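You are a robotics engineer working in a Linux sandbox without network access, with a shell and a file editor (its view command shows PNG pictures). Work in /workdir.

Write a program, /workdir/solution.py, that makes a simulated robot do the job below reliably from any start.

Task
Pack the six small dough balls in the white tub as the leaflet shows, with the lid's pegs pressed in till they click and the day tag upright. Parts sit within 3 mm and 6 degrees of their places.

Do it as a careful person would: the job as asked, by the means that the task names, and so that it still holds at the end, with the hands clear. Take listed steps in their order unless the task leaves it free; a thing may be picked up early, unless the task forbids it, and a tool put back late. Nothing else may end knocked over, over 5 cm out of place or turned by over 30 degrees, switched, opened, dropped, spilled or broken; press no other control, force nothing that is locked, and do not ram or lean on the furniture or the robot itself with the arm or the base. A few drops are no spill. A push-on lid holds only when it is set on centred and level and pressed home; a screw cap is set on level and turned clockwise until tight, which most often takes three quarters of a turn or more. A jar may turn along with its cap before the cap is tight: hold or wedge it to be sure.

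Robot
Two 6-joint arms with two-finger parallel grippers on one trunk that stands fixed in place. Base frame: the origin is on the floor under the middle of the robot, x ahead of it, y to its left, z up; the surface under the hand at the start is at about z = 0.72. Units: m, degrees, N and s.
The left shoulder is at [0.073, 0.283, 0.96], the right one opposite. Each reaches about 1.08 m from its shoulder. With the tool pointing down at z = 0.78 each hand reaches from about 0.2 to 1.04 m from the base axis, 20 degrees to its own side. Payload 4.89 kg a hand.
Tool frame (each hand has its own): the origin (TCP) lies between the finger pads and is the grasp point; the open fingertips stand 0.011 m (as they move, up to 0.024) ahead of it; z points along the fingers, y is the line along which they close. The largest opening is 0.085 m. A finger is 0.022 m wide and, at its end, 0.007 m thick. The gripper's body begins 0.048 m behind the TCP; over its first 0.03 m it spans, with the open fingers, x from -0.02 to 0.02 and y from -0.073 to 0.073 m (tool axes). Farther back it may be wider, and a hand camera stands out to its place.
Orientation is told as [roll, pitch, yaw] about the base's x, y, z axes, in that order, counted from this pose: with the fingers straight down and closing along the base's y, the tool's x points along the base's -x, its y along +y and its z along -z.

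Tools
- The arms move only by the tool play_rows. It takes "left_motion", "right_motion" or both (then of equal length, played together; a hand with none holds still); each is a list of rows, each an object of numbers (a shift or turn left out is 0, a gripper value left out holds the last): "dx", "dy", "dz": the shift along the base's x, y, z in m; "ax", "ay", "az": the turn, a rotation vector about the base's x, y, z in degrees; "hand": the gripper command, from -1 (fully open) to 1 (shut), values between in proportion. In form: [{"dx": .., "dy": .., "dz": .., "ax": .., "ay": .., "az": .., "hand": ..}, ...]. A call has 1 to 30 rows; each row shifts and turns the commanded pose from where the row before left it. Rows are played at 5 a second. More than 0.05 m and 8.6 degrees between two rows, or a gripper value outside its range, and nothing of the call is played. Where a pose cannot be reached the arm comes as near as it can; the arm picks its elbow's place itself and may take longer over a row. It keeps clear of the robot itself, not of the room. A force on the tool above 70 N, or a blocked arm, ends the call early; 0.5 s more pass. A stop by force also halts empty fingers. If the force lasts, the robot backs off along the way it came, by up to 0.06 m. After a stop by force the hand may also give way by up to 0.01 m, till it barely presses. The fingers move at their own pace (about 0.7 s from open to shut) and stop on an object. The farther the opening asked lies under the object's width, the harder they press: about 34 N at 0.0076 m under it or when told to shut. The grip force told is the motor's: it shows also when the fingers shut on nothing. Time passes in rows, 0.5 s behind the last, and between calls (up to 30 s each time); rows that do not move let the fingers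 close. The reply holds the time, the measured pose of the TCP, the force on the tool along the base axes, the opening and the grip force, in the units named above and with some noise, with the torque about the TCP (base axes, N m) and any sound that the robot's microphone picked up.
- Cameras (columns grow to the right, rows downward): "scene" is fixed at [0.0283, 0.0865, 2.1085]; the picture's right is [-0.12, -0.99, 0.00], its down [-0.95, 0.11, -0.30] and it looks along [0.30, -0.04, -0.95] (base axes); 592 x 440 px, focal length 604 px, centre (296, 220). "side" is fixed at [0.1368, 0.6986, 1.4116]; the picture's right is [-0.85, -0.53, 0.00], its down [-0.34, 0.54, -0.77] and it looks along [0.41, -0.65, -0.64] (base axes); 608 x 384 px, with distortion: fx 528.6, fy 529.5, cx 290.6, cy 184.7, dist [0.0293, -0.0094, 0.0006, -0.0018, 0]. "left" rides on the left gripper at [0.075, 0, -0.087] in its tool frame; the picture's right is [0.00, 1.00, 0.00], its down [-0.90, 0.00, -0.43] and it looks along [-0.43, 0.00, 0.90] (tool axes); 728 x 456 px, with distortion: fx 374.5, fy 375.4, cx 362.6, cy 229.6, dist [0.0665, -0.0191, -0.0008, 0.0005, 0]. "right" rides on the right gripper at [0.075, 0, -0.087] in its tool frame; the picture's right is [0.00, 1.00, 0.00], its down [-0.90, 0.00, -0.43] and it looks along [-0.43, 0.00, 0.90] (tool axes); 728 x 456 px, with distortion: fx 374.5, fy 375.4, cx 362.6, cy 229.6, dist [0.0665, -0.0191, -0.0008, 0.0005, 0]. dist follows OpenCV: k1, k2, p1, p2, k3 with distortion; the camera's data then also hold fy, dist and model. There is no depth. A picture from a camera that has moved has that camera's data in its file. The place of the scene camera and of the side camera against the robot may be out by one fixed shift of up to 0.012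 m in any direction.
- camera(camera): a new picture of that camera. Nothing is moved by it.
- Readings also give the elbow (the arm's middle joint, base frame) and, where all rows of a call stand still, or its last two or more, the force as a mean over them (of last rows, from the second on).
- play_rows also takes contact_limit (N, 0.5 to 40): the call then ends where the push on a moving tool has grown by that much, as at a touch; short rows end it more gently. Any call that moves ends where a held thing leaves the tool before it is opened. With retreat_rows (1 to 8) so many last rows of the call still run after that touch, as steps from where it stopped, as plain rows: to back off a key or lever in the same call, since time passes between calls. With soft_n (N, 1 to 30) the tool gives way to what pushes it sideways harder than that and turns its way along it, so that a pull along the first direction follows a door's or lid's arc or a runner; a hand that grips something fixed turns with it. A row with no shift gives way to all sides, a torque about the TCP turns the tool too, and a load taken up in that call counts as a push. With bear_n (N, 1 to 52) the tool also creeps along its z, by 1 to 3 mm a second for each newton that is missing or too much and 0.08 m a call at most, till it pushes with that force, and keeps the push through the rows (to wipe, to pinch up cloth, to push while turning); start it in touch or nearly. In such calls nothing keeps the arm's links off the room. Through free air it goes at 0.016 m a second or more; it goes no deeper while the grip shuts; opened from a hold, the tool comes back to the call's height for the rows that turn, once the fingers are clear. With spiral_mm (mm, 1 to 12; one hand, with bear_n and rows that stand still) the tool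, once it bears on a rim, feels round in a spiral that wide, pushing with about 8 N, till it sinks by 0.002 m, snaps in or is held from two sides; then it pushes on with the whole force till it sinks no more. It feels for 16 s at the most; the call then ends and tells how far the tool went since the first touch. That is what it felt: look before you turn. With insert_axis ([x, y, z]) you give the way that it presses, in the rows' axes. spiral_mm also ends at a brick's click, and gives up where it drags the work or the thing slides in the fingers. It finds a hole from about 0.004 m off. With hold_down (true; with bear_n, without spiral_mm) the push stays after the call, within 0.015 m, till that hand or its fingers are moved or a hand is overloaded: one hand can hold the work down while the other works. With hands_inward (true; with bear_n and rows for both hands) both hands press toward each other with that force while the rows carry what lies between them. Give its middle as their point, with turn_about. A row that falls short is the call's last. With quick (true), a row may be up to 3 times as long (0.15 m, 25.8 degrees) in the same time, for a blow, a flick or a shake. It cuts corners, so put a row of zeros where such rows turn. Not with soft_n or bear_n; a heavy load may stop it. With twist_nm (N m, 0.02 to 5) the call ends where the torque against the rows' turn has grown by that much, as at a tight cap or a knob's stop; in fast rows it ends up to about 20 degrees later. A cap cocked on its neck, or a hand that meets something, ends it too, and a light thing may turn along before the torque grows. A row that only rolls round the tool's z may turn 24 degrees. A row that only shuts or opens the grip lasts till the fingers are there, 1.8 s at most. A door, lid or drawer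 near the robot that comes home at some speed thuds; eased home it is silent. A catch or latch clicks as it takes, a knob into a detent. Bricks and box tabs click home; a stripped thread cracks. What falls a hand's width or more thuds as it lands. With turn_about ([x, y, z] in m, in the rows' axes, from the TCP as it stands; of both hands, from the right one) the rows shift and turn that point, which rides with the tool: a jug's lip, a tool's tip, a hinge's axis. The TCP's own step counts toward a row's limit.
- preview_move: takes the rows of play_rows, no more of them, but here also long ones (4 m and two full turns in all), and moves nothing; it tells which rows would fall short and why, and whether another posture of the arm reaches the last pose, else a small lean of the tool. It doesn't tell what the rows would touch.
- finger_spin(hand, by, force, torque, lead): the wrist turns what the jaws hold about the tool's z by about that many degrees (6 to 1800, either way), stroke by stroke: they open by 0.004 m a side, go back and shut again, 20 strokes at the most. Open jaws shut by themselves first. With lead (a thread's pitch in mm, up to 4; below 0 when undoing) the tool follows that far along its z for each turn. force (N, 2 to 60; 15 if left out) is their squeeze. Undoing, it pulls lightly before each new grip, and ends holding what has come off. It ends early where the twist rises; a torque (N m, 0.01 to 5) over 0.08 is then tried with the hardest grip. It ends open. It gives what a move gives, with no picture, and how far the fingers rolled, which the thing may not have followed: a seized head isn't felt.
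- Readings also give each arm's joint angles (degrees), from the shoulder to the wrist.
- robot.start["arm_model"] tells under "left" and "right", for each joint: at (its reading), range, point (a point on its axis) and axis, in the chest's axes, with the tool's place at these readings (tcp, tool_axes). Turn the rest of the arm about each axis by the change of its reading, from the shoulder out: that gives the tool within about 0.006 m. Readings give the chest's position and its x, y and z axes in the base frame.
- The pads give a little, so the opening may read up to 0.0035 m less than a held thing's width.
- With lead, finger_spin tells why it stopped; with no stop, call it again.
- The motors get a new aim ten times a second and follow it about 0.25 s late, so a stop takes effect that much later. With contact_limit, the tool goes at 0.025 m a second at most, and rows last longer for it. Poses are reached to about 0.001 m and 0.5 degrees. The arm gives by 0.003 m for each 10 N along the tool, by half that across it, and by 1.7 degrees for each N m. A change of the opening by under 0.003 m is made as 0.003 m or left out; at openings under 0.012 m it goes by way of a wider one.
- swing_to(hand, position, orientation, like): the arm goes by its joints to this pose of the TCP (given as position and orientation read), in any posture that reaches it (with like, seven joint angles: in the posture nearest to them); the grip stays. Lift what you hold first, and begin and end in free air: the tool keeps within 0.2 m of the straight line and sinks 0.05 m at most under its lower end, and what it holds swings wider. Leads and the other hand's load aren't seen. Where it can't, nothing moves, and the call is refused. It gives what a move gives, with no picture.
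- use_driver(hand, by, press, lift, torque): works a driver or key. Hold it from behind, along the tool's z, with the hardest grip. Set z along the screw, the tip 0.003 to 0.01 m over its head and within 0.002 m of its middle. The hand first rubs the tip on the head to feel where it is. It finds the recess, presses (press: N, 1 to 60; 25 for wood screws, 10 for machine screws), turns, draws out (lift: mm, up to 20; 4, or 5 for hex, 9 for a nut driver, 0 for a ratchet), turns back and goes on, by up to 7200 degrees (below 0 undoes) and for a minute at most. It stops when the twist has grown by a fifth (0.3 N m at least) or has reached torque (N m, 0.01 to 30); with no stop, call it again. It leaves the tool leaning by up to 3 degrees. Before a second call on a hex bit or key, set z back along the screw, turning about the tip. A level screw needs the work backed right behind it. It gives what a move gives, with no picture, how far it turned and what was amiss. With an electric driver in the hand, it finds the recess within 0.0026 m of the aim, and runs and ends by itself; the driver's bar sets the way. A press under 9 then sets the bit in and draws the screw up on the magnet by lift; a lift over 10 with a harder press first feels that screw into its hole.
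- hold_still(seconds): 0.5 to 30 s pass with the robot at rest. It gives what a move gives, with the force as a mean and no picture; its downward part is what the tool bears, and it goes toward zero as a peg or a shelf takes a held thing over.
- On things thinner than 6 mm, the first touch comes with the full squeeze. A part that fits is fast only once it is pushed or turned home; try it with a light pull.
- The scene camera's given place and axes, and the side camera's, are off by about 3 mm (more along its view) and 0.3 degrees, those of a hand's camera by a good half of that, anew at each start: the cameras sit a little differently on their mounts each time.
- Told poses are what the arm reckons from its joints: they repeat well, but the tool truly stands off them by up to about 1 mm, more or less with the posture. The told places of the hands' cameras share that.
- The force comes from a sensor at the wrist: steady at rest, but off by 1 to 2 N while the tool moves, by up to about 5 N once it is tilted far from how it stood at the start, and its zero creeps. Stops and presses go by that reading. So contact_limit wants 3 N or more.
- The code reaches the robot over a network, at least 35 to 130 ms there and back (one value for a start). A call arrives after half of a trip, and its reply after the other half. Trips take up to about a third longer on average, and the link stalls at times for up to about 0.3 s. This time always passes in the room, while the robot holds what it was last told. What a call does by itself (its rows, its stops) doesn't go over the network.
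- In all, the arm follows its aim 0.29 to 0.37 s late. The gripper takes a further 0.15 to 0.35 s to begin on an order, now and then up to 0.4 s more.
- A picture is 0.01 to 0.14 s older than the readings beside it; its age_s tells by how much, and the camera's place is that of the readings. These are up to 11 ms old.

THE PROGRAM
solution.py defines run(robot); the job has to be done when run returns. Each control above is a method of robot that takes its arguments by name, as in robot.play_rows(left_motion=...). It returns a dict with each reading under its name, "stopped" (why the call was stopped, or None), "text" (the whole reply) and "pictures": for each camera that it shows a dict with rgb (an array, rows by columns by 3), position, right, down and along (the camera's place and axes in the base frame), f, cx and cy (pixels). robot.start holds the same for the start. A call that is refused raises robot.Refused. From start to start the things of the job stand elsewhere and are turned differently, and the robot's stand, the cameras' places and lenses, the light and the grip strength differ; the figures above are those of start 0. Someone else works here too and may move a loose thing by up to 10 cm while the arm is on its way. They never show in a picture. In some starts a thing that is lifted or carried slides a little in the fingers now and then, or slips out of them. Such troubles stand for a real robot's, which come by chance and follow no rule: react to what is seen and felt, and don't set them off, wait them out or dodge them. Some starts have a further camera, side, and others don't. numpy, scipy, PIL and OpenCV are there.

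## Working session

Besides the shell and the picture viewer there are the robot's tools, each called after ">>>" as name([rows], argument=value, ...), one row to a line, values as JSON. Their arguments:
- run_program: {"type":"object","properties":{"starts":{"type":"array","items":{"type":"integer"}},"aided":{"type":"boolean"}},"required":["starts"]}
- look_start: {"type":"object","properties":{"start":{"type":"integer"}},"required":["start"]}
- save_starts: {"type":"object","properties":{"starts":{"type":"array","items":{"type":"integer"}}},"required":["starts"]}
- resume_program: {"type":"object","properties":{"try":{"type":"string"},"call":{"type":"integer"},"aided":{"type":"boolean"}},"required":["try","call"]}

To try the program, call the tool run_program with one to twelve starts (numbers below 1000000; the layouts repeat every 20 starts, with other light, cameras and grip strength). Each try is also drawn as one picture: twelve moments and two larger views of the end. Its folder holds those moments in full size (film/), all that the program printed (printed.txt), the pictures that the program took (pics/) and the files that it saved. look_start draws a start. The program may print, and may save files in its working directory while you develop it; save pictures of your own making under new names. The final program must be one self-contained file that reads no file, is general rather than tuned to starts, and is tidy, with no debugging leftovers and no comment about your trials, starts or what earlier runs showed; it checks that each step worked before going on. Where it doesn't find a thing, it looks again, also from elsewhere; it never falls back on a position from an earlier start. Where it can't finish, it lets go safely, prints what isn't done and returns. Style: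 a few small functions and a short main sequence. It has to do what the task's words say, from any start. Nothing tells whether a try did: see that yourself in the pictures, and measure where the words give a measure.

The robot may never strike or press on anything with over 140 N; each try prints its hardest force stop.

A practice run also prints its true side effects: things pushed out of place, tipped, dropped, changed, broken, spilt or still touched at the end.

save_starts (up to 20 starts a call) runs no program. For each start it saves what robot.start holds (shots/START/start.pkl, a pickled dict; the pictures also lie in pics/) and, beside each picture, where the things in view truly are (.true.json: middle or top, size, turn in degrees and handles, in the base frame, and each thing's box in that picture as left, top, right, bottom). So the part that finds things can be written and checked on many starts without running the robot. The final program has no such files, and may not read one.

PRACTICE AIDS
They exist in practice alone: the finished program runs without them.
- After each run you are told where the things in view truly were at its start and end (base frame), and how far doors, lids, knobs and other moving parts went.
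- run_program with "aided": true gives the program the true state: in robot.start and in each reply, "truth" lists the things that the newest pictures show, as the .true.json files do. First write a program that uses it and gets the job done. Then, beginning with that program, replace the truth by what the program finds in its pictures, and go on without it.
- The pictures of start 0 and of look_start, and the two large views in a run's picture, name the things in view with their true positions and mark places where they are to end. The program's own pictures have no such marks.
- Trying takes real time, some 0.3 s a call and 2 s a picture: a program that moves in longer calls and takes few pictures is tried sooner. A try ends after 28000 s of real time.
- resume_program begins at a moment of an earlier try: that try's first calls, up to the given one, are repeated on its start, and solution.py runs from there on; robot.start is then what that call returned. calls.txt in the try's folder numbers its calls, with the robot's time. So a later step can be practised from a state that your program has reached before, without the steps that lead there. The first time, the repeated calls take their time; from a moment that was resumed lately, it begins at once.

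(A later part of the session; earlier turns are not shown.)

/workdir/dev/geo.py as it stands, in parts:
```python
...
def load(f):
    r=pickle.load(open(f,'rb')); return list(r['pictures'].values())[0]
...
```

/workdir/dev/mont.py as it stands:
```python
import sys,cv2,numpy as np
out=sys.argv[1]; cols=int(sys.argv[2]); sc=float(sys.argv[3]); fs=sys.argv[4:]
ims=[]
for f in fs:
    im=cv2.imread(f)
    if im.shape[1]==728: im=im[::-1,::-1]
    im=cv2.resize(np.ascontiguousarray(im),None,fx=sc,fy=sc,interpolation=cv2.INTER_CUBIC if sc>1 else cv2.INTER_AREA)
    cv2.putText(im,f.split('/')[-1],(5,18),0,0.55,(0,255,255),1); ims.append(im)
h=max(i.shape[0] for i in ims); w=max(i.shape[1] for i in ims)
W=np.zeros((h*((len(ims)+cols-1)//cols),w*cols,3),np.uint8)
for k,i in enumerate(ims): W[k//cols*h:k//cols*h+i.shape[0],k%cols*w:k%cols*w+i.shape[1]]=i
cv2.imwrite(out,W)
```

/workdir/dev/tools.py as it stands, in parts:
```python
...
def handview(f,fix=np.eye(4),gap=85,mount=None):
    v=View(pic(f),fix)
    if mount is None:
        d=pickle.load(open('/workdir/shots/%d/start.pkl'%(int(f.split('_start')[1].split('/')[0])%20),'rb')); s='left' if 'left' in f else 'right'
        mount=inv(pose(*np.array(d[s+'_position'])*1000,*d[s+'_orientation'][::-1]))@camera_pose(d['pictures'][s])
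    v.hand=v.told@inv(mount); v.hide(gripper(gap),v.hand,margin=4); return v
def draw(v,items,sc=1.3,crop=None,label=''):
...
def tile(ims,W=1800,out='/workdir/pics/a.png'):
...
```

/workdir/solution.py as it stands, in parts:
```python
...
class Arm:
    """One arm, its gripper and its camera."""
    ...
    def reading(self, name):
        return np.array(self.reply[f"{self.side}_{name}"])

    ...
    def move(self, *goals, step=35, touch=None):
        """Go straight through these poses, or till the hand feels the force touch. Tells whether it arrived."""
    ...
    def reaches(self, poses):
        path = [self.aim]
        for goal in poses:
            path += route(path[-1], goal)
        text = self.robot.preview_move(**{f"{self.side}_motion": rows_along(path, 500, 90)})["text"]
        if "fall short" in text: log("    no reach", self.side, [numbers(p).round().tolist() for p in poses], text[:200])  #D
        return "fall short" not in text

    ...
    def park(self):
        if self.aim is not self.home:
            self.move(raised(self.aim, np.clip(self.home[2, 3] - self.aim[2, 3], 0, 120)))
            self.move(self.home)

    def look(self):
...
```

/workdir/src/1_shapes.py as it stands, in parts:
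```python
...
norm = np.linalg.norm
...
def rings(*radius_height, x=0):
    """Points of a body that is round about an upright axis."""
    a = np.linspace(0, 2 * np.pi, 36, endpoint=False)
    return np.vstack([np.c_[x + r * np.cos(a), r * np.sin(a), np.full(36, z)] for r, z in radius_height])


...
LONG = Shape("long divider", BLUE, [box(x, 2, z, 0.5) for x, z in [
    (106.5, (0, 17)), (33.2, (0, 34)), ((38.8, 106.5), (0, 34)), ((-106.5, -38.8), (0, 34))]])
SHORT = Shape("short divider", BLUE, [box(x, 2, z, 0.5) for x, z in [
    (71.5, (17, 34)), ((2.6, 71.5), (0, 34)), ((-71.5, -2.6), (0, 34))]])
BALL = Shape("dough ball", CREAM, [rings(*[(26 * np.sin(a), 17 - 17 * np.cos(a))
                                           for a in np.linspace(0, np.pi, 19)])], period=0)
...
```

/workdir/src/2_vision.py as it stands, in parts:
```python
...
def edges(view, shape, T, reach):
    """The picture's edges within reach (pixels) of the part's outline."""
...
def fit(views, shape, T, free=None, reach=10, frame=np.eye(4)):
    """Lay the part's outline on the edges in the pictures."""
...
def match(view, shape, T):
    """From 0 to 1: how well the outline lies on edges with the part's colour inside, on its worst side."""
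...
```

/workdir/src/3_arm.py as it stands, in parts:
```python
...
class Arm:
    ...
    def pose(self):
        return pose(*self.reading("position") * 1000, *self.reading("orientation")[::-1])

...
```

View /workdir/runs/007_start2/film.png

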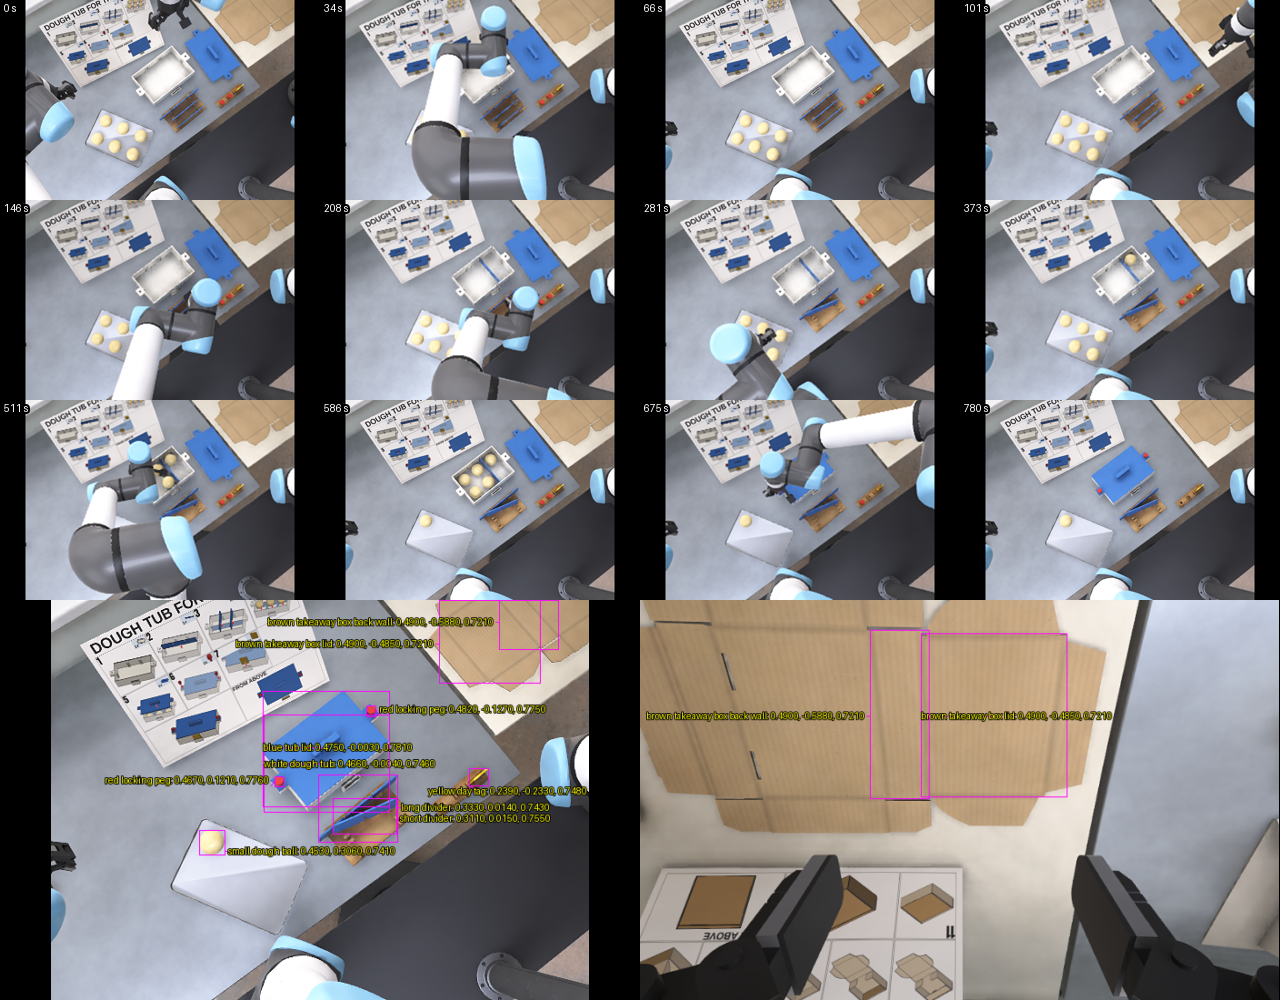

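```bash
cd /workdir; grep "candidates.*divider" runs/007_start2/printed.txt | cut -c1-200 | head -24; ls runs/007_start2/pics/*.png | head -48 | xargs -n1 basename | tr '\n' ' '; grep "no reach" runs/007_start2/printed.txt | cut -c1-230 | head -14
```

```text
  candidates long divider [(0.89, [331.0, 4.0, -86.0]), (0.3, [329.0, 23.0, -86.0]), (0.28, [328.0, 43.0, -86.0]), (0.27, [332.0, -16.0, -86.0]), (0.17, [436.0, -183.0, -3.0]), (0.12, [417.0, -182.0, 
  candidates long divider [(0.11, [343.0, -5.0, -86.0]), (0.11, [342.0, 19.0, -86.0]), (0.1, [341.0, 28.0, -86.0]), (0.1, [339.0, 59.0, -86.0]), (0.09, [304.0, -17.0, -86.0]), (0.09, [345.0, -29.0, -8
  candidates long divider [(0.12, [342.0, 15.0, -86.0]), (0.11, [340.0, 33.0, -86.0]), (0.11, [343.0, -8.0, -86.0]), (0.09, [338.0, 66.0, -86.0]), (0.09, [345.0, -32.0, -86.0]), (0.09, [300.0, 39.0, -
  candidates long divider [(0.12, [428.0, -174.0, -3.0]), (0.12, [441.0, -175.0, -3.0]), (0.09, [528.0, -269.0, -93.0]), (0.08, [478.0, -177.0, -3.0]), (0.0, [432.0, -284.0, -22.0]), (0.0, [455.0, -29
  candidates long divider [(0.11, [344.0, 0.0, -86.0]), (0.1, [305.0, -16.0, -86.0]), (0.1, [341.0, 43.0, -86.0]), (0.09, [339.0, 65.0, -86.0]), (0.09, [346.0, -26.0, -86.0]), (0.09, [301.0, 42.0, -86
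  candidates long divider [(0.14, [737.0, 306.0, -136.0]), (0.06, [875.0, 125.0, -15.0]), (0.05, [877.0, 124.0, -15.0]), (0.04, [920.0, 61.0, -19.0]), (0.03, [857.0, 82.0, -19.0]), (0.03, [938.0, 108.
  candidates long divider [(0.18, [431.0, -319.0, -3.0]), (0.11, [437.0, -184.0, -3.0]), (0.11, [448.0, -320.0, -3.0]), (0.09, [466.0, -186.0, -3.0]), (0.09, [475.0, -321.0, -3.0]), (0.0, [376.0, -276
  candidates long divider [(0.09, [655.0, 154.0, -114.0]), (0.08, [683.0, -104.0, -102.0]), (0.08, [683.0, 215.0, -114.0]), (0.06, [655.0, 27.0, -31.0]), (0.06, [675.0, 199.0, -114.0]), (0.06, [645.0,
  candidates long divider [(0.2, [343.0, 36.0, -86.0]), (0.14, [437.0, -320.0, -3.0]), (0.14, [426.0, -184.0, -3.0]), (0.14, [419.0, -319.0, -3.0]), (0.13, [414.0, -184.0, -3.0]), (0.1, [347.0, -17.0,
  candidates long divider [(0.22, [343.0, -30.0, -86.0]), (0.18, [342.0, -5.0, -86.0]), (0.18, [338.0, 18.0, -82.0]), (0.1, [335.0, 39.0, -82.0]), (0.07, [336.0, 82.0, -86.0]), (0.06, [335.0, 93.0, -8
  candidates long divider [(0.65, [699.0, 46.0, -141.0]), (0.08, [586.0, -45.0, -141.0]), (0.07, [671.0, 23.0, -141.0]), (0.06, [651.0, 7.0, -141.0]), (0.04, [632.0, -8.0, -141.0]), (0.04, [600.0, -34
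  candidates long divider [(0.24, [718.0, -50.0, -43.0]), (0.22, [676.0, 113.0, -110.0]), (0.07, [680.0, -13.0, -44.0]), (0.06, [687.0, 144.0, -110.0]), (0.06, [629.0, 35.0, -44.0]), (0.05, [659.0, 6.
  candidates short divider [(0.44, [331.0, -20.0, -86.0]), (0.3, [327.0, 39.0, -86.0]), (0.29, [294.0, 3.0, -86.0]), (0.26, [295.0, -14.0, -86.0]), (0.26, [387.0, -313.0, -3.0]), (0.22, [461.0, -317.0
  candidates short divider [(0.65, [296.0, 12.0, -86.0]), (0.57, [260.0, 9.0, -86.0]), (0.41, [334.0, -20.0, -86.0]), (0.28, [330.0, 47.0, -86.0]), (0.28, [331.0, 25.0, -86.0]), (0.21, [336.0, -42.0, 
  candidates short divider [(0.75, [260.0, 10.0, -86.0]), (0.68, [473.0, -39.0, -176.0]), (0.34, [335.0, -20.0, -86.0]), (0.31, [330.0, 49.0, -86.0]), (0.25, [333.0, 2.0, -86.0]), (0.22, [332.0, 24.0,
  candidates short divider [(0.63, [473.0, -40.0, -176.0]), (0.2, [487.0, -39.0, -176.0]), (0.16, [332.0, 50.0, -86.0]), (0.14, [510.0, -37.0, -176.0]), (0.13, [381.0, -290.0, -3.0]), (0.12, [447.0, -
  candidates short divider [(0.45, [331.0, 11.0, -86.0]), (0.32, [473.0, -49.0, -176.0]), (0.28, [491.0, -47.0, -176.0]), (0.25, [334.0, -30.0, -86.0]), (0.25, [448.0, -50.0, -176.0]), (0.24, [329.0, 
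  candidates short divider [(0.29, [473.0, -39.0, -176.0]), (0.21, [332.0, 50.0, -86.0]), (0.2, [335.0, -0.0, -86.0]), (0.16, [485.0, -39.0, -176.0]), (0.15, [337.0, -22.0, -86.0]), (0.15, [451.0, -41
  candidates short divider [(0.27, [477.0, -40.0, -176.0]), (0.23, [521.0, -37.0, -176.0]), (0.2, [497.0, -38.0, -176.0]), (0.2, [454.0, -41.0, -176.0]), (0.12, [441.0, -297.0, -3.0]), (0.11, [471.0, 
  candidates short divider [(0.31, [475.0, -40.0, -176.0]), (0.22, [429.0, -43.0, -176.0]), (0.17, [452.0, -41.0, -176.0]), (0.16, [502.0, -38.0, -176.0]), (0.13, [530.0, -234.0, -93.0]), (0.12, [525.
  candidates short divider [(0.24, [473.0, -40.0, -176.0]), (0.22, [337.0, -23.0, -86.0]), (0.17, [332.0, 50.0, -86.0]), (0.15, [450.0, -41.0, -176.0]), (0.14, [501.0, -38.0, -176.0]), (0.14, [503.0, 
  candidates short divider [(0.14, [675.0, -33.0, -96.0]), (0.11, [894.0, 49.0, -19.0]), (0.11, [893.0, 49.0, -19.0]), (0.11, [914.0, 89.0, -15.0]), (0.09, [703.0, 220.0, -106.0]), (0.09, [906.0, 91.0
  candidates short divider [(0.28, [476.0, -41.0, -176.0]), (0.19, [463.0, -42.0, -176.0]), (0.17, [530.0, -255.0, -93.0]), (0.15, [464.0, -185.0, -3.0]), (0.15, [445.0, -319.0, -3.0]), (0.13, [378.0,
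  candidates short divider [(0.15, [693.0, -66.0, -96.0]), (0.13, [696.0, -36.0, -96.0]), (0.1, [672.0, 170.0, -118.0]), (0.06, [661.0, 18.0, -31.0]), (0.06, [640.0, -45.0, -38.0]), (0.04, [825.0, 193
000_left.png 000_right.png 000_scene.png 000_side.png 006_scene.png 009_right.png 013_right.png 015_right.png 021_left.png 024_left.png 026_left.png 028_left.png 031_left.png 038_right.png 040_right.png 043_right.png 045_right.png 047_right.png 052_scene.png 056_right.png 059_right.png 063_right.png 066_right.png 070_right.png 073_right.png 079_left.png 085_right.png 092_left.png 098_right.png 101_right.png 103_right.png 110_left.png 112_left.png 115_scene.png 118_left.png 122_left.png 124_left.png 127_left.png 133_left.png 137_left.png 138_left.png 141_right.png 152_left.png 154_left.png 157_left.png 160_left.png 163_left.png 166_left.png     no reach left [[262.0, 290.0, 832.0, 4.0, 0.0, 0.0], [330.0, 294.0, 832.0, 4.0, 0.0, 0.0]] left hand would fall short: row 2 (row 2: the arm would meet the robot's body; short by 0.003 m and 0.0 degrees; another posture of the
    no reach left [[265.0, 299.0, 832.0, -41.0, 0.0, 0.0], [316.0, 253.0, 832.0, -41.0, 0.0, 0.0]] left hand would fall short: row 2 (row 2: the arm would meet the robot's body; short by 0.005 m and 0.0 degrees; another posture of
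    no reach left [[274.0, 290.0, 757.0, 49.0, 0.0, 0.0], [442.0, -78.0, 757.0, 49.0, 0.0, 0.0]] left hand would fall short: row 3, 4 (row 3: the arm would meet the robot's body; short by 0.067 m and 0.0 degrees; another posture o
    no reach left [[274.0, 290.0, 757.0, -41.0, 0.0, 0.0], [442.0, -78.0, 757.0, 49.0, 0.0, 0.0]] left hand would fall short: row 4, 5 (row 4: the arm would meet the robot's body; short by 0.067 m and 0.0 degrees; another posture 
    no reach left [[274.0, 290.0, 757.0, 49.0, 0.0, 0.0], [442.0, -78.0, 757.0, -41.0, 0.0, 0.0]] left hand would fall short: row 3, 4 (row 3: the arm would meet the robot's body; short by 0.067 m and 0.0 degrees; another posture 
    no reach left [[274.0, 290.0, 757.0, -41.0, 0.0, 0.0], [442.0, -78.0, 757.0, -41.0, 0.0, 0.0]] left hand would fall short: row 4, 5 (row 4: the arm would meet the robot's body; short by 0.067 m and 0.0 degrees; another posture
    no reach right [[274.0, 290.0, 757.0, 49.0, 0.0, 0.0], [442.0, -78.0, 757.0, 49.0, 0.0, 0.0]] right hand would fall short: row 2 (row 2: the arm would meet the other arm; short by 0.006 m and 0.0 degrees; another posture of th
    no reach right [[274.0, 290.0, 757.0, -41.0, 0.0, 0.0], [442.0, -78.0, 757.0, 49.0, 0.0, 0.0]] right hand would fall short: row 2, 3, 4, 5 (row 2: the arm would meet the other arm; short by 0.079 m and 4.0 degrees; another pos
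    no reach right [[274.0, 290.0, 757.0, 49.0, 0.0, 0.0], [442.0, -78.0, 757.0, -41.0, 0.0, 0.0]] right hand would fall short: row 2 (row 2: the arm would meet the other arm; short by 0.006 m and 0.0 degrees; another posture of t
    no reach right [[274.0, 290.0, 757.0, -41.0, 0.0, 0.0], [442.0, -78.0, 757.0, -41.0, 0.0, 0.0]] right hand would fall short: row 2, 3, 4, 5 (row 2: the arm would meet the other arm; short by 0.079 m and 4.0 degrees; another po
    no reach left [[262.0, 290.0, 832.0, 4.0, 0.0, 0.0], [330.0, 294.0, 832.0, 4.0, 0.0, 0.0]] left hand would fall short: row 2 (row 2: the arm would meet the robot's body; short by 0.003 m and 0.0 degrees; another posture of the
    no reach left [[265.0, 299.0, 832.0, -41.0, 0.0, 0.0], [316.0, 253.0, 832.0, -41.0, 0.0, 0.0]] left hand would fall short: row 2 (row 2: the arm would meet the robot's body; short by 0.005 m and 0.0 degrees; another posture of
    no reach left [[274.0, 290.0, 757.0, 49.0, 0.0, 0.0], [442.0, -78.0, 757.0, 49.0, 0.0, 0.0]] left hand would fall short: row 3, 4 (row 3: the arm would meet the robot's body; short by 0.067 m and 0.0 degrees; another posture o
    no reach left [[274.0, 290.0, 757.0, -41.0, 0.0, 0.0], [442.0, -78.0, 757.0, 49.0, 0.0, 0.0]] left hand would fall short: row 4, 5 (row 4: the arm would meet the robot's body; short by 0.067 m and 0.0 degrees; another posture 
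```

```bash
cd /workdir; grep  "inspect\|SITS\|seen in\|in hand over\|STEP\|press\|FAIL" runs/007_start1/printed.txt | grep -v dough | cut -c1-150 | head -64
```

```text
  inspect tub [678.1 -76.1 719.3 -96.7   0.1  -0.1] [0.92, 0.97] | true-seen [ -1.2  -0.8 -11.8] yaw 1 tilt 0
STEP long divider 60.5
  inspect long divider [515.6 -92.3 725.2 -81.3  -0.1   6.1] [0.27, 0.62] | true-seen [-1.8 -0.4  0.9] yaw 0 tilt 0
  in hand over the tub gap 4.0 true offset in hand [-0.4 -0.3  0.3] tilt 0
  seen in hand [-0.8 -0.   0.7  0.  -0.3 -0. ] [-0.1 -0.6  0.7] [0.26, 0.58]
  inspect long divider [682.4 -77.2 714.6 -96.5   0.1   6.2] [0.2, 0.24] | true-seen [-3.6 -1.   9.5] yaw 1 tilt 0
  SITS [-0.3  5.3 -9.4 -0.   0.1  6.2] 0.22
STEP short divider 116.5
  inspect short divider [479.8 -98.1 726.6 -81.3  -0.    6.2] [0.42, 0.42] | true-seen [-2.  -0.6 -0.5] yaw 0 tilt 0
  in hand over the tub gap 4.0 true offset in hand [ 0.1 -0.2 -1.5] tilt 4
  seen in hand [ 1.6 -0.   1.3 -0.   3.2  0. ] [-0.5  0.1  0.3] [0.0, 0.39]
  in hand over the tub gap 4.0 true offset in hand [-0.4  0.1 -1.6] tilt 0
  seen in hand [-0.3  0.   0.4  0.  -0.6  0. ] [ 0.1 -0.   0.6] [0.0, 0.4]
  inspect short divider [ 672.7 -109.   724.4   -6.7    0.2    6.6] [0.21, 0.6] | true-seen [-0.5 -2.  -0.3] yaw -0 tilt 0
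  SITS [-0.1  4.1  0.4  0.   0.2  6.6] 0.4
STEP short divider 190.8
  inspect short divider [ 443.8 -103.6  726.3  -81.3    0.1    5.6] [0.37, 0.72] | true-seen [-2.2 -0.2 -0.3] yaw 0 tilt 0
  in hand over the tub gap 4.0 true offset in hand [ 0.2 -0.5  0.1] tilt 5
  seen in hand [ 2.3 -0.   2.2 -0.   4.1 -0. ] [-0.5  0.1  0.8] [0.0, 0.2]
  inspect short divider [680.4 -37.4 724.7  -6.7   0.    6.6] [0.21, 0.77] | true-seen [-0.2 -1.6 -0.6] yaw -0 tilt 0
  SITS [-0.6  4.2  0.7 -0.   0.   6.6] 0.49
  in hand over the tub gap 46.5 true offset in hand [-0.3  0.3 -1.8] tilt 0
  seen in hand [ 0.6  0.  -1.7  0.   0.  -0. ] [ 0.5  0.4 -1.7] [0.28]
  SITS [-0.2 -0.5 -2.5 -0.   0.   0. ] 0.4
  in hand over the tub gap 46.0 true offset in hand [ 0.2  0.7 -0.3] tilt 0
  seen in hand [-0.9 -0.   0.6 -0.   0.   0. ] [-0.7 -0.6  0.6] [0.35]
  SITS [ 0.4 -0.5 -2.1 -0.   0.   0. ] 0.45
  in hand over the tub gap 46.0 true offset in hand [ 0.4  0.9 -0.4] tilt 0
  seen in hand [-1.  -0.   1.4 -0.   0.  -0. ] [-0.8 -0.6  1.4] [0.39]
  SITS [-0.1  0.7 -2.3  0.   0.   0. ] 0.23
  in hand over the tub gap 46.0 true offset in hand [ 0.5  0.9 -0. ] tilt 0
  seen in hand [-0.4 -0.   0.1 -0.   0.  -0. ] [-0.3 -0.2  0.1] [0.35]
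  SITS [ 0.9  0.2 -2.1  0.   0.   0. ] 0.26
  in hand over the tub gap 46.0 true offset in hand [-0.3  0.8 -0.8] tilt 0
  seen in hand [-1.  -0.   0.9  0.   0.   0. ] [-0.8 -0.6  0.9] [0.31]
  SITS [-0.3  0.6 -2.2  0.   0.   0. ] 0.25
FAILED the left arm was stopped on its way [570. 140. 849.  38.   0.   0.]
  in hand over the tub gap 45.5 true offset in hand [ 0.1  0.8 -0. ] tilt 0
  seen in hand [-1.3  0.   1.4 -0.   0.  -0. ] [-1.  -0.8  1.3] [0.33]
  SITS [-0.2 -0.1 -0.3 -0.   0.   0. ] 0.31
STEP lid 513.3
  inspect lid [ 638.4 -320.5  719.9 -178.7   -0.    -0.4] [0.89, 0.83] | true-seen [-0.5  0.6 -3.4] yaw -0 tilt 0
  in hand over the tub gap 16.0 true offset in hand [-0.4  0.4 -3.4] tilt 0
  seen in hand [-1.2 -0.   0.6  0.  -0.3  0. ] [-0.1 -1.   0.6] [0.0, 0.45]
  inspect lid [676.7 -77.6 764.8 -97.    0.1  -0.5] [0.87, 0.9] | true-seen [-0.9 -0.3 -3.3] yaw -0 tilt 0
  SITS [-0.   0.1 -0.2 -0.   0.1 -0.5] 0.88
STEP peg 569.2
  inspect peg [ 457.5 -316.2  724.6  -96.9    0.4    3.5] [0.75, 0.9] | true-seen [-0.5  0.2  0.7] yaw -0 tilt 0
  in hand over the tub gap 17.5 true offset in hand [-0.4 -0.  -0.2] tilt 0
  seen in hand [-1.1 -0.   0.2  0.  -2.4 -0. ] [ 0.6 -0.1  0.2] [0.35, 0.31]
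    press 806.8 [-0.1  0.2  2.7]
    press 806.8 [-1.1 -0.9  6.7]
    press 806.7 [-2.1 -1.2 10.3]
    press 806.2 [-2.8 -1.8 13.6]
    press 802.2 [-2.  -1.2 11.4]
  inspect peg [691.8  46.2 759.8 -96.9   0.9   1.7] [0.69, 0.87] | true-seen [-0.3 -0.   0.4] yaw -0 tilt 0
  SITS [-0.8  0.6 -0.2  0.   0.9  1.7] 0.78
STEP peg 623.0
  inspect peg [ 456.8 -272.8  724.8  -96.9    1.1    3.2] [0.82, 0.86] | true-seen [-0.9 -0.   0.5] yaw -0 tilt 0
  in hand over the tub gap 17.5 true offset in hand [-0.4 -0.2 -0.1] tilt 0
  seen in hand [-3.1 -0.   1.5  0.  -2.6 -0. ] [-1.1  0.1  1.5] [0.28, 0.23]
    press 807.4 [0.3 0.4 3. ]
    press 807.4 [-0.7  0.   7.4]
    press 807.1 [-2.1 -0.3 11.8]
```

```bash
cd /workdir/dev; cat > t4.py <<'E'
from tools import *
d='/workdir/runs/007_start2/pics/'; FL=pose(0.16,1.18,4.22,-0.2,-0.01,-0.01); FR=pose(0.23,-1.42,0.3,-0.16,-0.03,-0.01)
ims=[]
def V(n,gap=85):
    f=glob.glob(d+'%03d_*.png'%n)[0]; return handview(f,FL if 'left' in f else FR,gap)
ims.append(draw(V(56),[(LONG,pose(332.4,14,726,-86))],2.2,(600,330),'56'))
for n in (122,124):
    ims.append(draw(V(n),[(SHORT,pose(296.2,12.3,726,-86.2))],2.2,(600,330),f'{n} true'))
for n in (137,141):
    v=V(n,4 if n==137 else 85); h=V(137,4).hand
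    ims.append(draw(v,[(SHORT,h@pose(20,0,-38.3))],2 if n==141 else 1.2,(600,430),f'{n}'))
ims.append(draw(V(127),[(SHORT,pose(296.2,12.3,726,-86.2))],1.2,(600,430),'127'))
ims.append(draw(V(152),[(SHORT,pose(477,-39.6,724,3.8))],2.2,(600,430),'152'))
ims.append(draw(V(154),[(SHORT,pose(477,-39.6,724,3.8))],2.2,(600,430),'154'))
fs=sorted(glob.glob(d+'1[7-9]*left.png')); print(fs[:4])
ims.append(draw(V(int(fs[2].split('/')[-1][:3])),[],1.0,None,'fallen')[:430,100:700])
tile(ims)
E
python t4.py
```

```text
['/workdir/runs/007_start2/pics/172_left.png', '/workdir/runs/007_start2/pics/178_left.png', '/workdir/runs/007_start2/pics/182_left.png', '/workdir/runs/007_start2/pics/188_left.png']
```

View /workdir/pics/a.png

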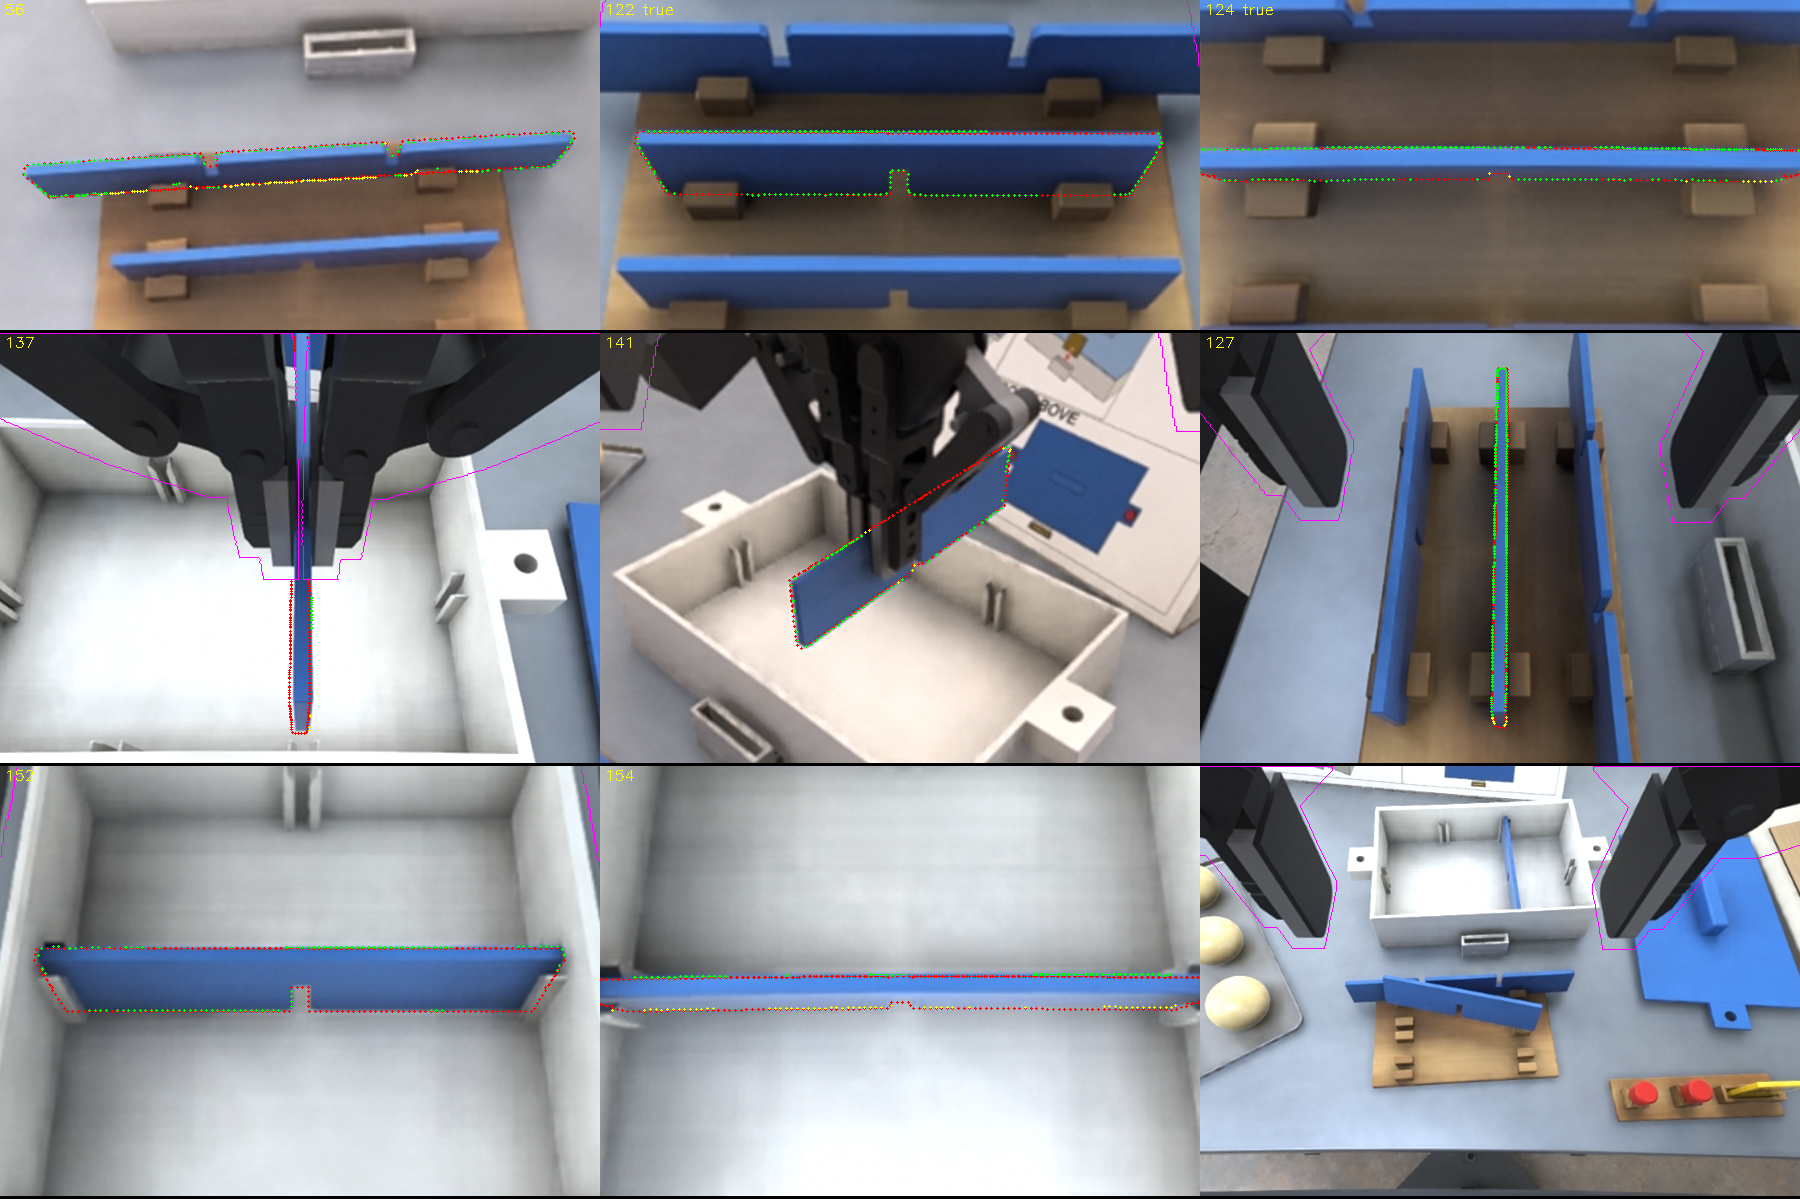

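```bash
cd /workdir; python dev/mont.py pics/b.png 5 0.62 $(for i in $(seq 0 19); do echo shots/$i/pics/000_scene.png; done); python - <<'E'
import json,glob,numpy as np
for s in range(20):
    th={}
    for f in glob.glob(f'shots/{s}/pics/*.true.json'):
        for t in json.load(open(f))['things']: th[(t['name'],tuple(t['centre']))]=t
    o=[]
    for (n,c),t in th.items():
        if any(k in n for k in('dough ball','locking peg','day tag','divider')) and (np.hypot(c[0]-.073,abs(c[1])-.283)<.29 or c[0]<.27): o.append((n.split()[-1],int(c[0]*1000),int(c[1]*1000)))
    tall=[(n[:18],c[:2],t['foot_top_z'][1]) for (n,c),t in th.items() if t['foot_top_z'][1]>0.97]
    print(s,o,tall)
E
```

```text
Traceback (most recent call last):
  File "<stdin>", line 9, in <module>
KeyError: 'foot_top_z'
```

```bash
cd /workdir; python - <<'E'
import json,glob,numpy as np
for s in range(20):
    th={}
    for f in glob.glob(f'shots/{s}/pics/*.true.json'):
        for t in json.load(open(f))['things']: th[(t['name'],tuple(t['centre']))]=t
    o=[]
    for (n,c),t in th.items():
        if any(k in n for k in('dough ball','locking peg','day tag','divider')) and (np.hypot(c[0]-.073,abs(c[1])-.283)<.29 or c[0]<.27): o.append((n.split()[-1],int(c[0]*1000),int(c[1]*1000)))
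    tall=[(n[:18],c[:2],t['foot_top_z'][1]) for (n,c),t in th.items() if t.get('foot_top_z',[0,0])[1]>0.97]
    print(s,o,tall)
E
```

```text
0 [('tag', 286, -299), ('peg', 279, -202), ('peg', 282, -245)] []
1 [] []
2 [('divider', 261, 10), ('ball', 275, 290), ('ball', 317, 222), ('ball', 343, 332), ('tag', 239, -233), ('peg', 234, -136), ('peg', 236, -179)] []
3 [('tag', 359, -280), ('peg', 336, -186), ('peg', 346, -228)] []
4 [('divider', 243, -41), ('ball', 301, 323), ('ball', 295, 243), ('tag', 278, -280), ('peg', 267, -183), ('peg', 272, -226)] []
5 [('tag', 354, -316), ('peg', 355, -219), ('peg', 355, -262)] []
6 [] []
7 [] []
8 [('peg', 349, -251), ('peg', 353, -294)] []
9 [('divider', 317, -134), ('divider', 281, -136), ('divider', 245, -139), ('ball', 305, 174), ('tag', 238, -379), ('peg', 248, -282), ('peg', 243, -325)] []
10 [('divider', 250, 25), ('ball', 335, 292), ('tag', 237, -236), ('peg', 233, -139), ('peg', 235, -182)] []
11 [] []
12 [('ball', 335, 311), ('ball', 357, 234), ('tag', 260, -267), ('peg', 239, -173), ('peg', 248, -215)] []
13 [('divider', 249, -88), ('ball', 348, 225), ('tag', 262, -350), ('peg', 257, -253), ('peg', 260, -296)] []
14 [('tag', 291, -276), ('peg', 339, -191), ('peg', 318, -229)] []
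15 [('tag', 279, -258), ('peg', 292, -162), ('peg', 286, -205)] []
16 [] []
17 [('ball', 320, 348), ('tag', 307, -219), ('peg', 292, -123), ('peg', 298, -166)] []
18 [] []
19 [] []
```

View /workdir/pics/b.png

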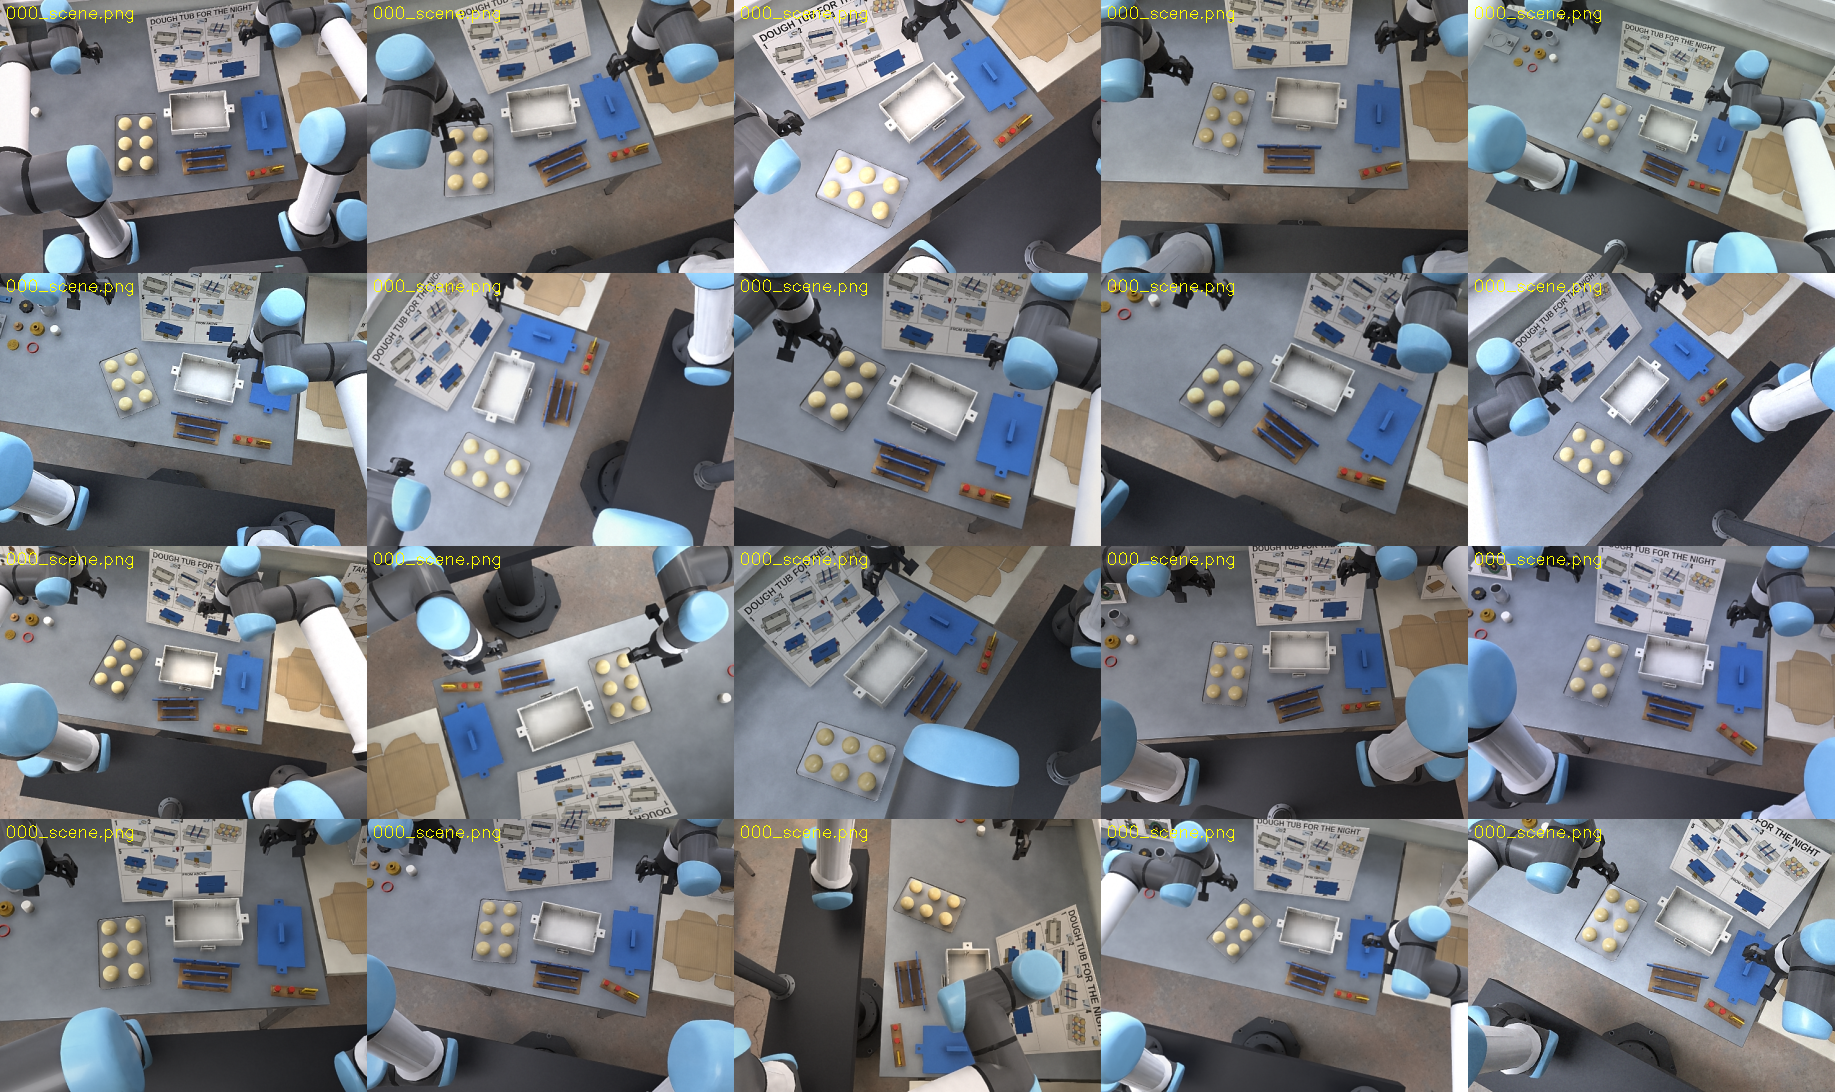

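```bash
cd /workdir; cat src/[1-35]*.py > solution.py; cat >> solution.py <<'E'
def log(*a): pass
def run(robot):
    R,L=Arm(robot,'right'),Arm(robot,'left')
    R.park(); L.park()
    def table(arm,yaw,lean=0,roll=0,z=770):
        o=''
        for x in (200,235,270,305):
            o+=f' x{x}:'+''.join('#' if arm.reaches([pose(420,-100,900),pose(x,y,z,yaw,lean,roll)]) else '.' for y in (-140,-190,-240,-290,-340,-390,-440))
        return o
    for home in [(330,-680,1060,-30),(130,-760,1060,-60),(600,-750,1060,0)]:
        R.move(pose(*home)); print('home',home,R.reading('elbow'),R.reading('joint angles'),R.reply['stopped'])
        for yaw in (0,-90): print('  left yaw',yaw,table(L,yaw))
    R.move(R.home)
    for lean in (0,20,35,50): print('right lean',lean,table(R,0,lean))
    R.look()
E
```

```text
(no output)
```

>>> run_program(starts=[9], aided=true)

```text
start 9: the program ran to its end; ended at 49 s after 289 calls; force stops 0; side effects: none; picture: runs/008_start9/film.png
truly, at the start (base frame, m): white dough tub middle [0.446, -0.13, 0.746], turned -86.0 degrees; long divider middle [0.317, -0.134, 0.743], turned -86.0 degrees; short divider middle [0.281, -0.136, 0.743], turned -86.0 degrees; short divider middle [0.245, -0.139, 0.743], turned -86.0 degrees; small dough ball middle [0.305, 0.174, 0.741], turned 104.0 degrees; small dough ball middle [0.325, 0.096, 0.741], turned 154.0 degrees; small dough ball middle [0.383, 0.193, 0.741], turned -156.0 degrees; small dough ball middle [0.402, 0.115, 0.741], turned -106.0 degrees; small dough ball middle [0.461, 0.212, 0.741], turned -56.0 degrees; small dough ball middle [0.48, 0.134, 0.741], turned -6.0 degrees; blue tub lid middle [0.447, -0.386, 0.736], turned -2.0 degrees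; yellow day tag middle [0.238, -0.379, 0.748], turned -96.0 degrees; red locking peg middle [0.248, -0.282, 0.741], turned 84.0 degrees; red locking peg middle [0.243, -0.325, 0.741], turned 84.0 degrees; oiled steel tray middle [0.393, 0.154, 0.724], turned -76.0 degrees; leaflet middle [0.731, -0.13, 0.841], turned -85.0 degrees
truly, at the end (base frame, m): white dough tub middle [0.446, -0.13, 0.746], turned -86.0 degrees; long divider middle [0.317, -0.134, 0.743], turned -86.0 degrees; short divider middle [0.281, -0.136, 0.743], turned -86.0 degrees; short divider middle [0.245, -0.139, 0.743], turned -86.0 degrees; small dough ball middle [0.305, 0.174, 0.741], turned 104.0 degrees; small dough ball middle [0.325, 0.096, 0.741], turned 154.0 degrees; small dough ball middle [0.383, 0.193, 0.741], turned -156.0 degrees; small dough ball middle [0.402, 0.115, 0.741], turned -106.0 degrees; small dough ball middle [0.461, 0.212, 0.741], turned -56.0 degrees; small dough ball middle [0.48, 0.134, 0.741], turned -6.0 degrees; blue tub lid middle [0.447, -0.386, 0.736], turned -2.0 degrees; yellow day tag middle [0.238, -0.379, 0.748], turned -96.0 degrees; red locking peg middle [0.248, -0.282, 0.741], turned 84.0 degrees; red locking peg middle [0.243, -0.325, 0.741], turned 84.0 degrees; brown takeaway box lid flap middle [0.49, -0.537, 0.721], turned to 0.0 degrees (shut 90.0, open 0.0); rice dough plug middle [0.575, 0.495, 0.737], turned 90.0 degrees
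truly, parts that move: brown takeaway box lid flap turns from 90 (shut) to 0 (open) degrees: 0 at the start, 0 to 0 on the way, 0 at the end; brown takeaway box lid turns from 90 (shut) to 0 (open) degrees: 0 at the start, 0 to 0 on the way, 0 at the end; brown takeaway box left lid wing turns from 90 (shut) to 0 (open) degrees: 0 at the start, 0 to 0 on the way, 0 at the end; brown takeaway box left back ear turns from 90 (shut) to 0 (open) degrees: 0 at the start, 0 to 0 on the way, 0 at the end; brown takeaway box left side turns from 90 (shut) to 0 (open) degrees: 0 at the start, 0 to 0 on the way, 0 at the end; brown takeaway box right back ear turns from 90 (shut) to 0 (open) degrees: 0 at the start, 0 to 0 on the way, 0 at the end; brown takeaway box back wall turns from 90 (shut) to 0 (open) degrees: -0 at the start, -0 to -0 on the way, -0 at the end
home (330, -680, 1060, -30) [ 0.01 -0.29  1.36] [-64.9 -18.8   0.  117.6  98.8  90.1 -34.9] None
  left yaw 0  x200:##..... x235:##..... x270:###.... x305:###....
  left yaw -90  x200:....... x235:##..... x270:###.... x305:####...
home (130, -760, 1060, -60) [ 0.1  -0.26  1.35] [-101.1  -23.3    0.   120.4   97.1   90.1  -41.1] None
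  left yaw 0  x200:###.... x235:###.... x270:####... x305:#####..
  left yaw -90  x200:....... x235:###.... x270:####... x305:#####..
home (600, -750, 1060, 0) [ 0.16 -0.51  1.36] [-43.8  18.2   0.   80.8  98.8  89.9 -43.6] None
  left yaw 0  x200:#...... x235:##..... x270:##..... x305:###....
  left yaw -90  x200:....... x235:##..... x270:###.... x305:####...
right lean 0  x200:#...... x235:##..... x270:###.... x305:####...
right lean 20  x200:###.... x235:#####.. x270:####### x305:#######
right lean 35  x200:####### x235:####### x270:####### x305:#######
right lean 50  x200:####### x235:####### x270:####### x305:#######
```

```bash
cd /workdir/dev; cat > t5.py <<'E'
from tools import *
import re
# ball shape from inspect pairs
def ball(R,H,e): 
    a=np.linspace(0,np.pi,25); return BALL._replace(solids=[rings(*[(R*np.sin(t)**e,17-H*np.sign(np.cos(t))*abs(np.cos(t))**e) for t in a])])
for run,fixes,balls in [('007_start2',dict(left=pose(0.16,1.18,4.22,-0.2,-0.01,-0.01),right=pose(0.23,-1.42,0.3,-0.16,-0.03,-0.01)),[(410.6,374.1),(316.5,222.1),(384.7,264.2),(342.4,331.9)])]:
    vs=[handview(f,fixes['left'],85) for f in sorted(glob.glob(f'/workdir/runs/{run}/pics/[2-4]*left.png'))]
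    for R,H,e in [(26,17,1),(26.3,17,1),(26,17,.9),(26,17,.8),(26,18,1)]:
        sh=ball(R,H,e); out=[]
        for b in balls:
            T=pose(*b,724); use=[v for v in vs if norm(v.T[:3,3]-T[:3,3])<230 and v.hand[2,3]>800 and match(v,sh,T)>.45]
            P=fit(use,sh,T,(X,Y,Z),reach=4); es=[edges(v,sh,P,2.5) for v in use]
            out.append((len(use),P[2,3]-724,np.mean([x.offset.mean() for x in es]),np.mean([x.offset.std() for x in es])))
        print(R,H,e,np.mean(out,0))
E
python t5.py; grep -n "camera" ../runs/007_start2/calls.txt | sed -n 28,50p | cut -c1-80 | tr '\n' ';'
```

```text
26 17 1 [ 6.75 -0.33  0.    0.4 ]
26.3 17 1 [ 6.5  -0.85 -0.18  0.47]
26 17 0.9 [ 7.   -0.87 -0.18  0.34]
26 17 0.8 [ 2.5  -2.13 -0.13  0.32]
26 18 1 [ 6.5  -0.51 -0.02  0.38]
90:90 131.8 s camera;92:92 134.1 s camera;95:95 138.1 s camera;98:98 143.1 s camera;101:101 145.6 s camera;103:103 147.1 s camera;106:106 151.1 s camera;111:111 159.1 s camera;114:114 164.8 s camera;115:115 164.9 s camera;118:118 168.3 s camera;127:127 187.8 s camera;129:129 189.4 s camera;132:132 192.8 s camera;135:135 195.4 s camera;137:137 197.1 s camera;140:140 201.0 s camera;145:145 209.1 s camera;151:151 217.4 s camera;154:154 219.8 s camera;157:157 226.2 s camera;160:160 231.1 s camera;163:163 233.9 s camera;
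```

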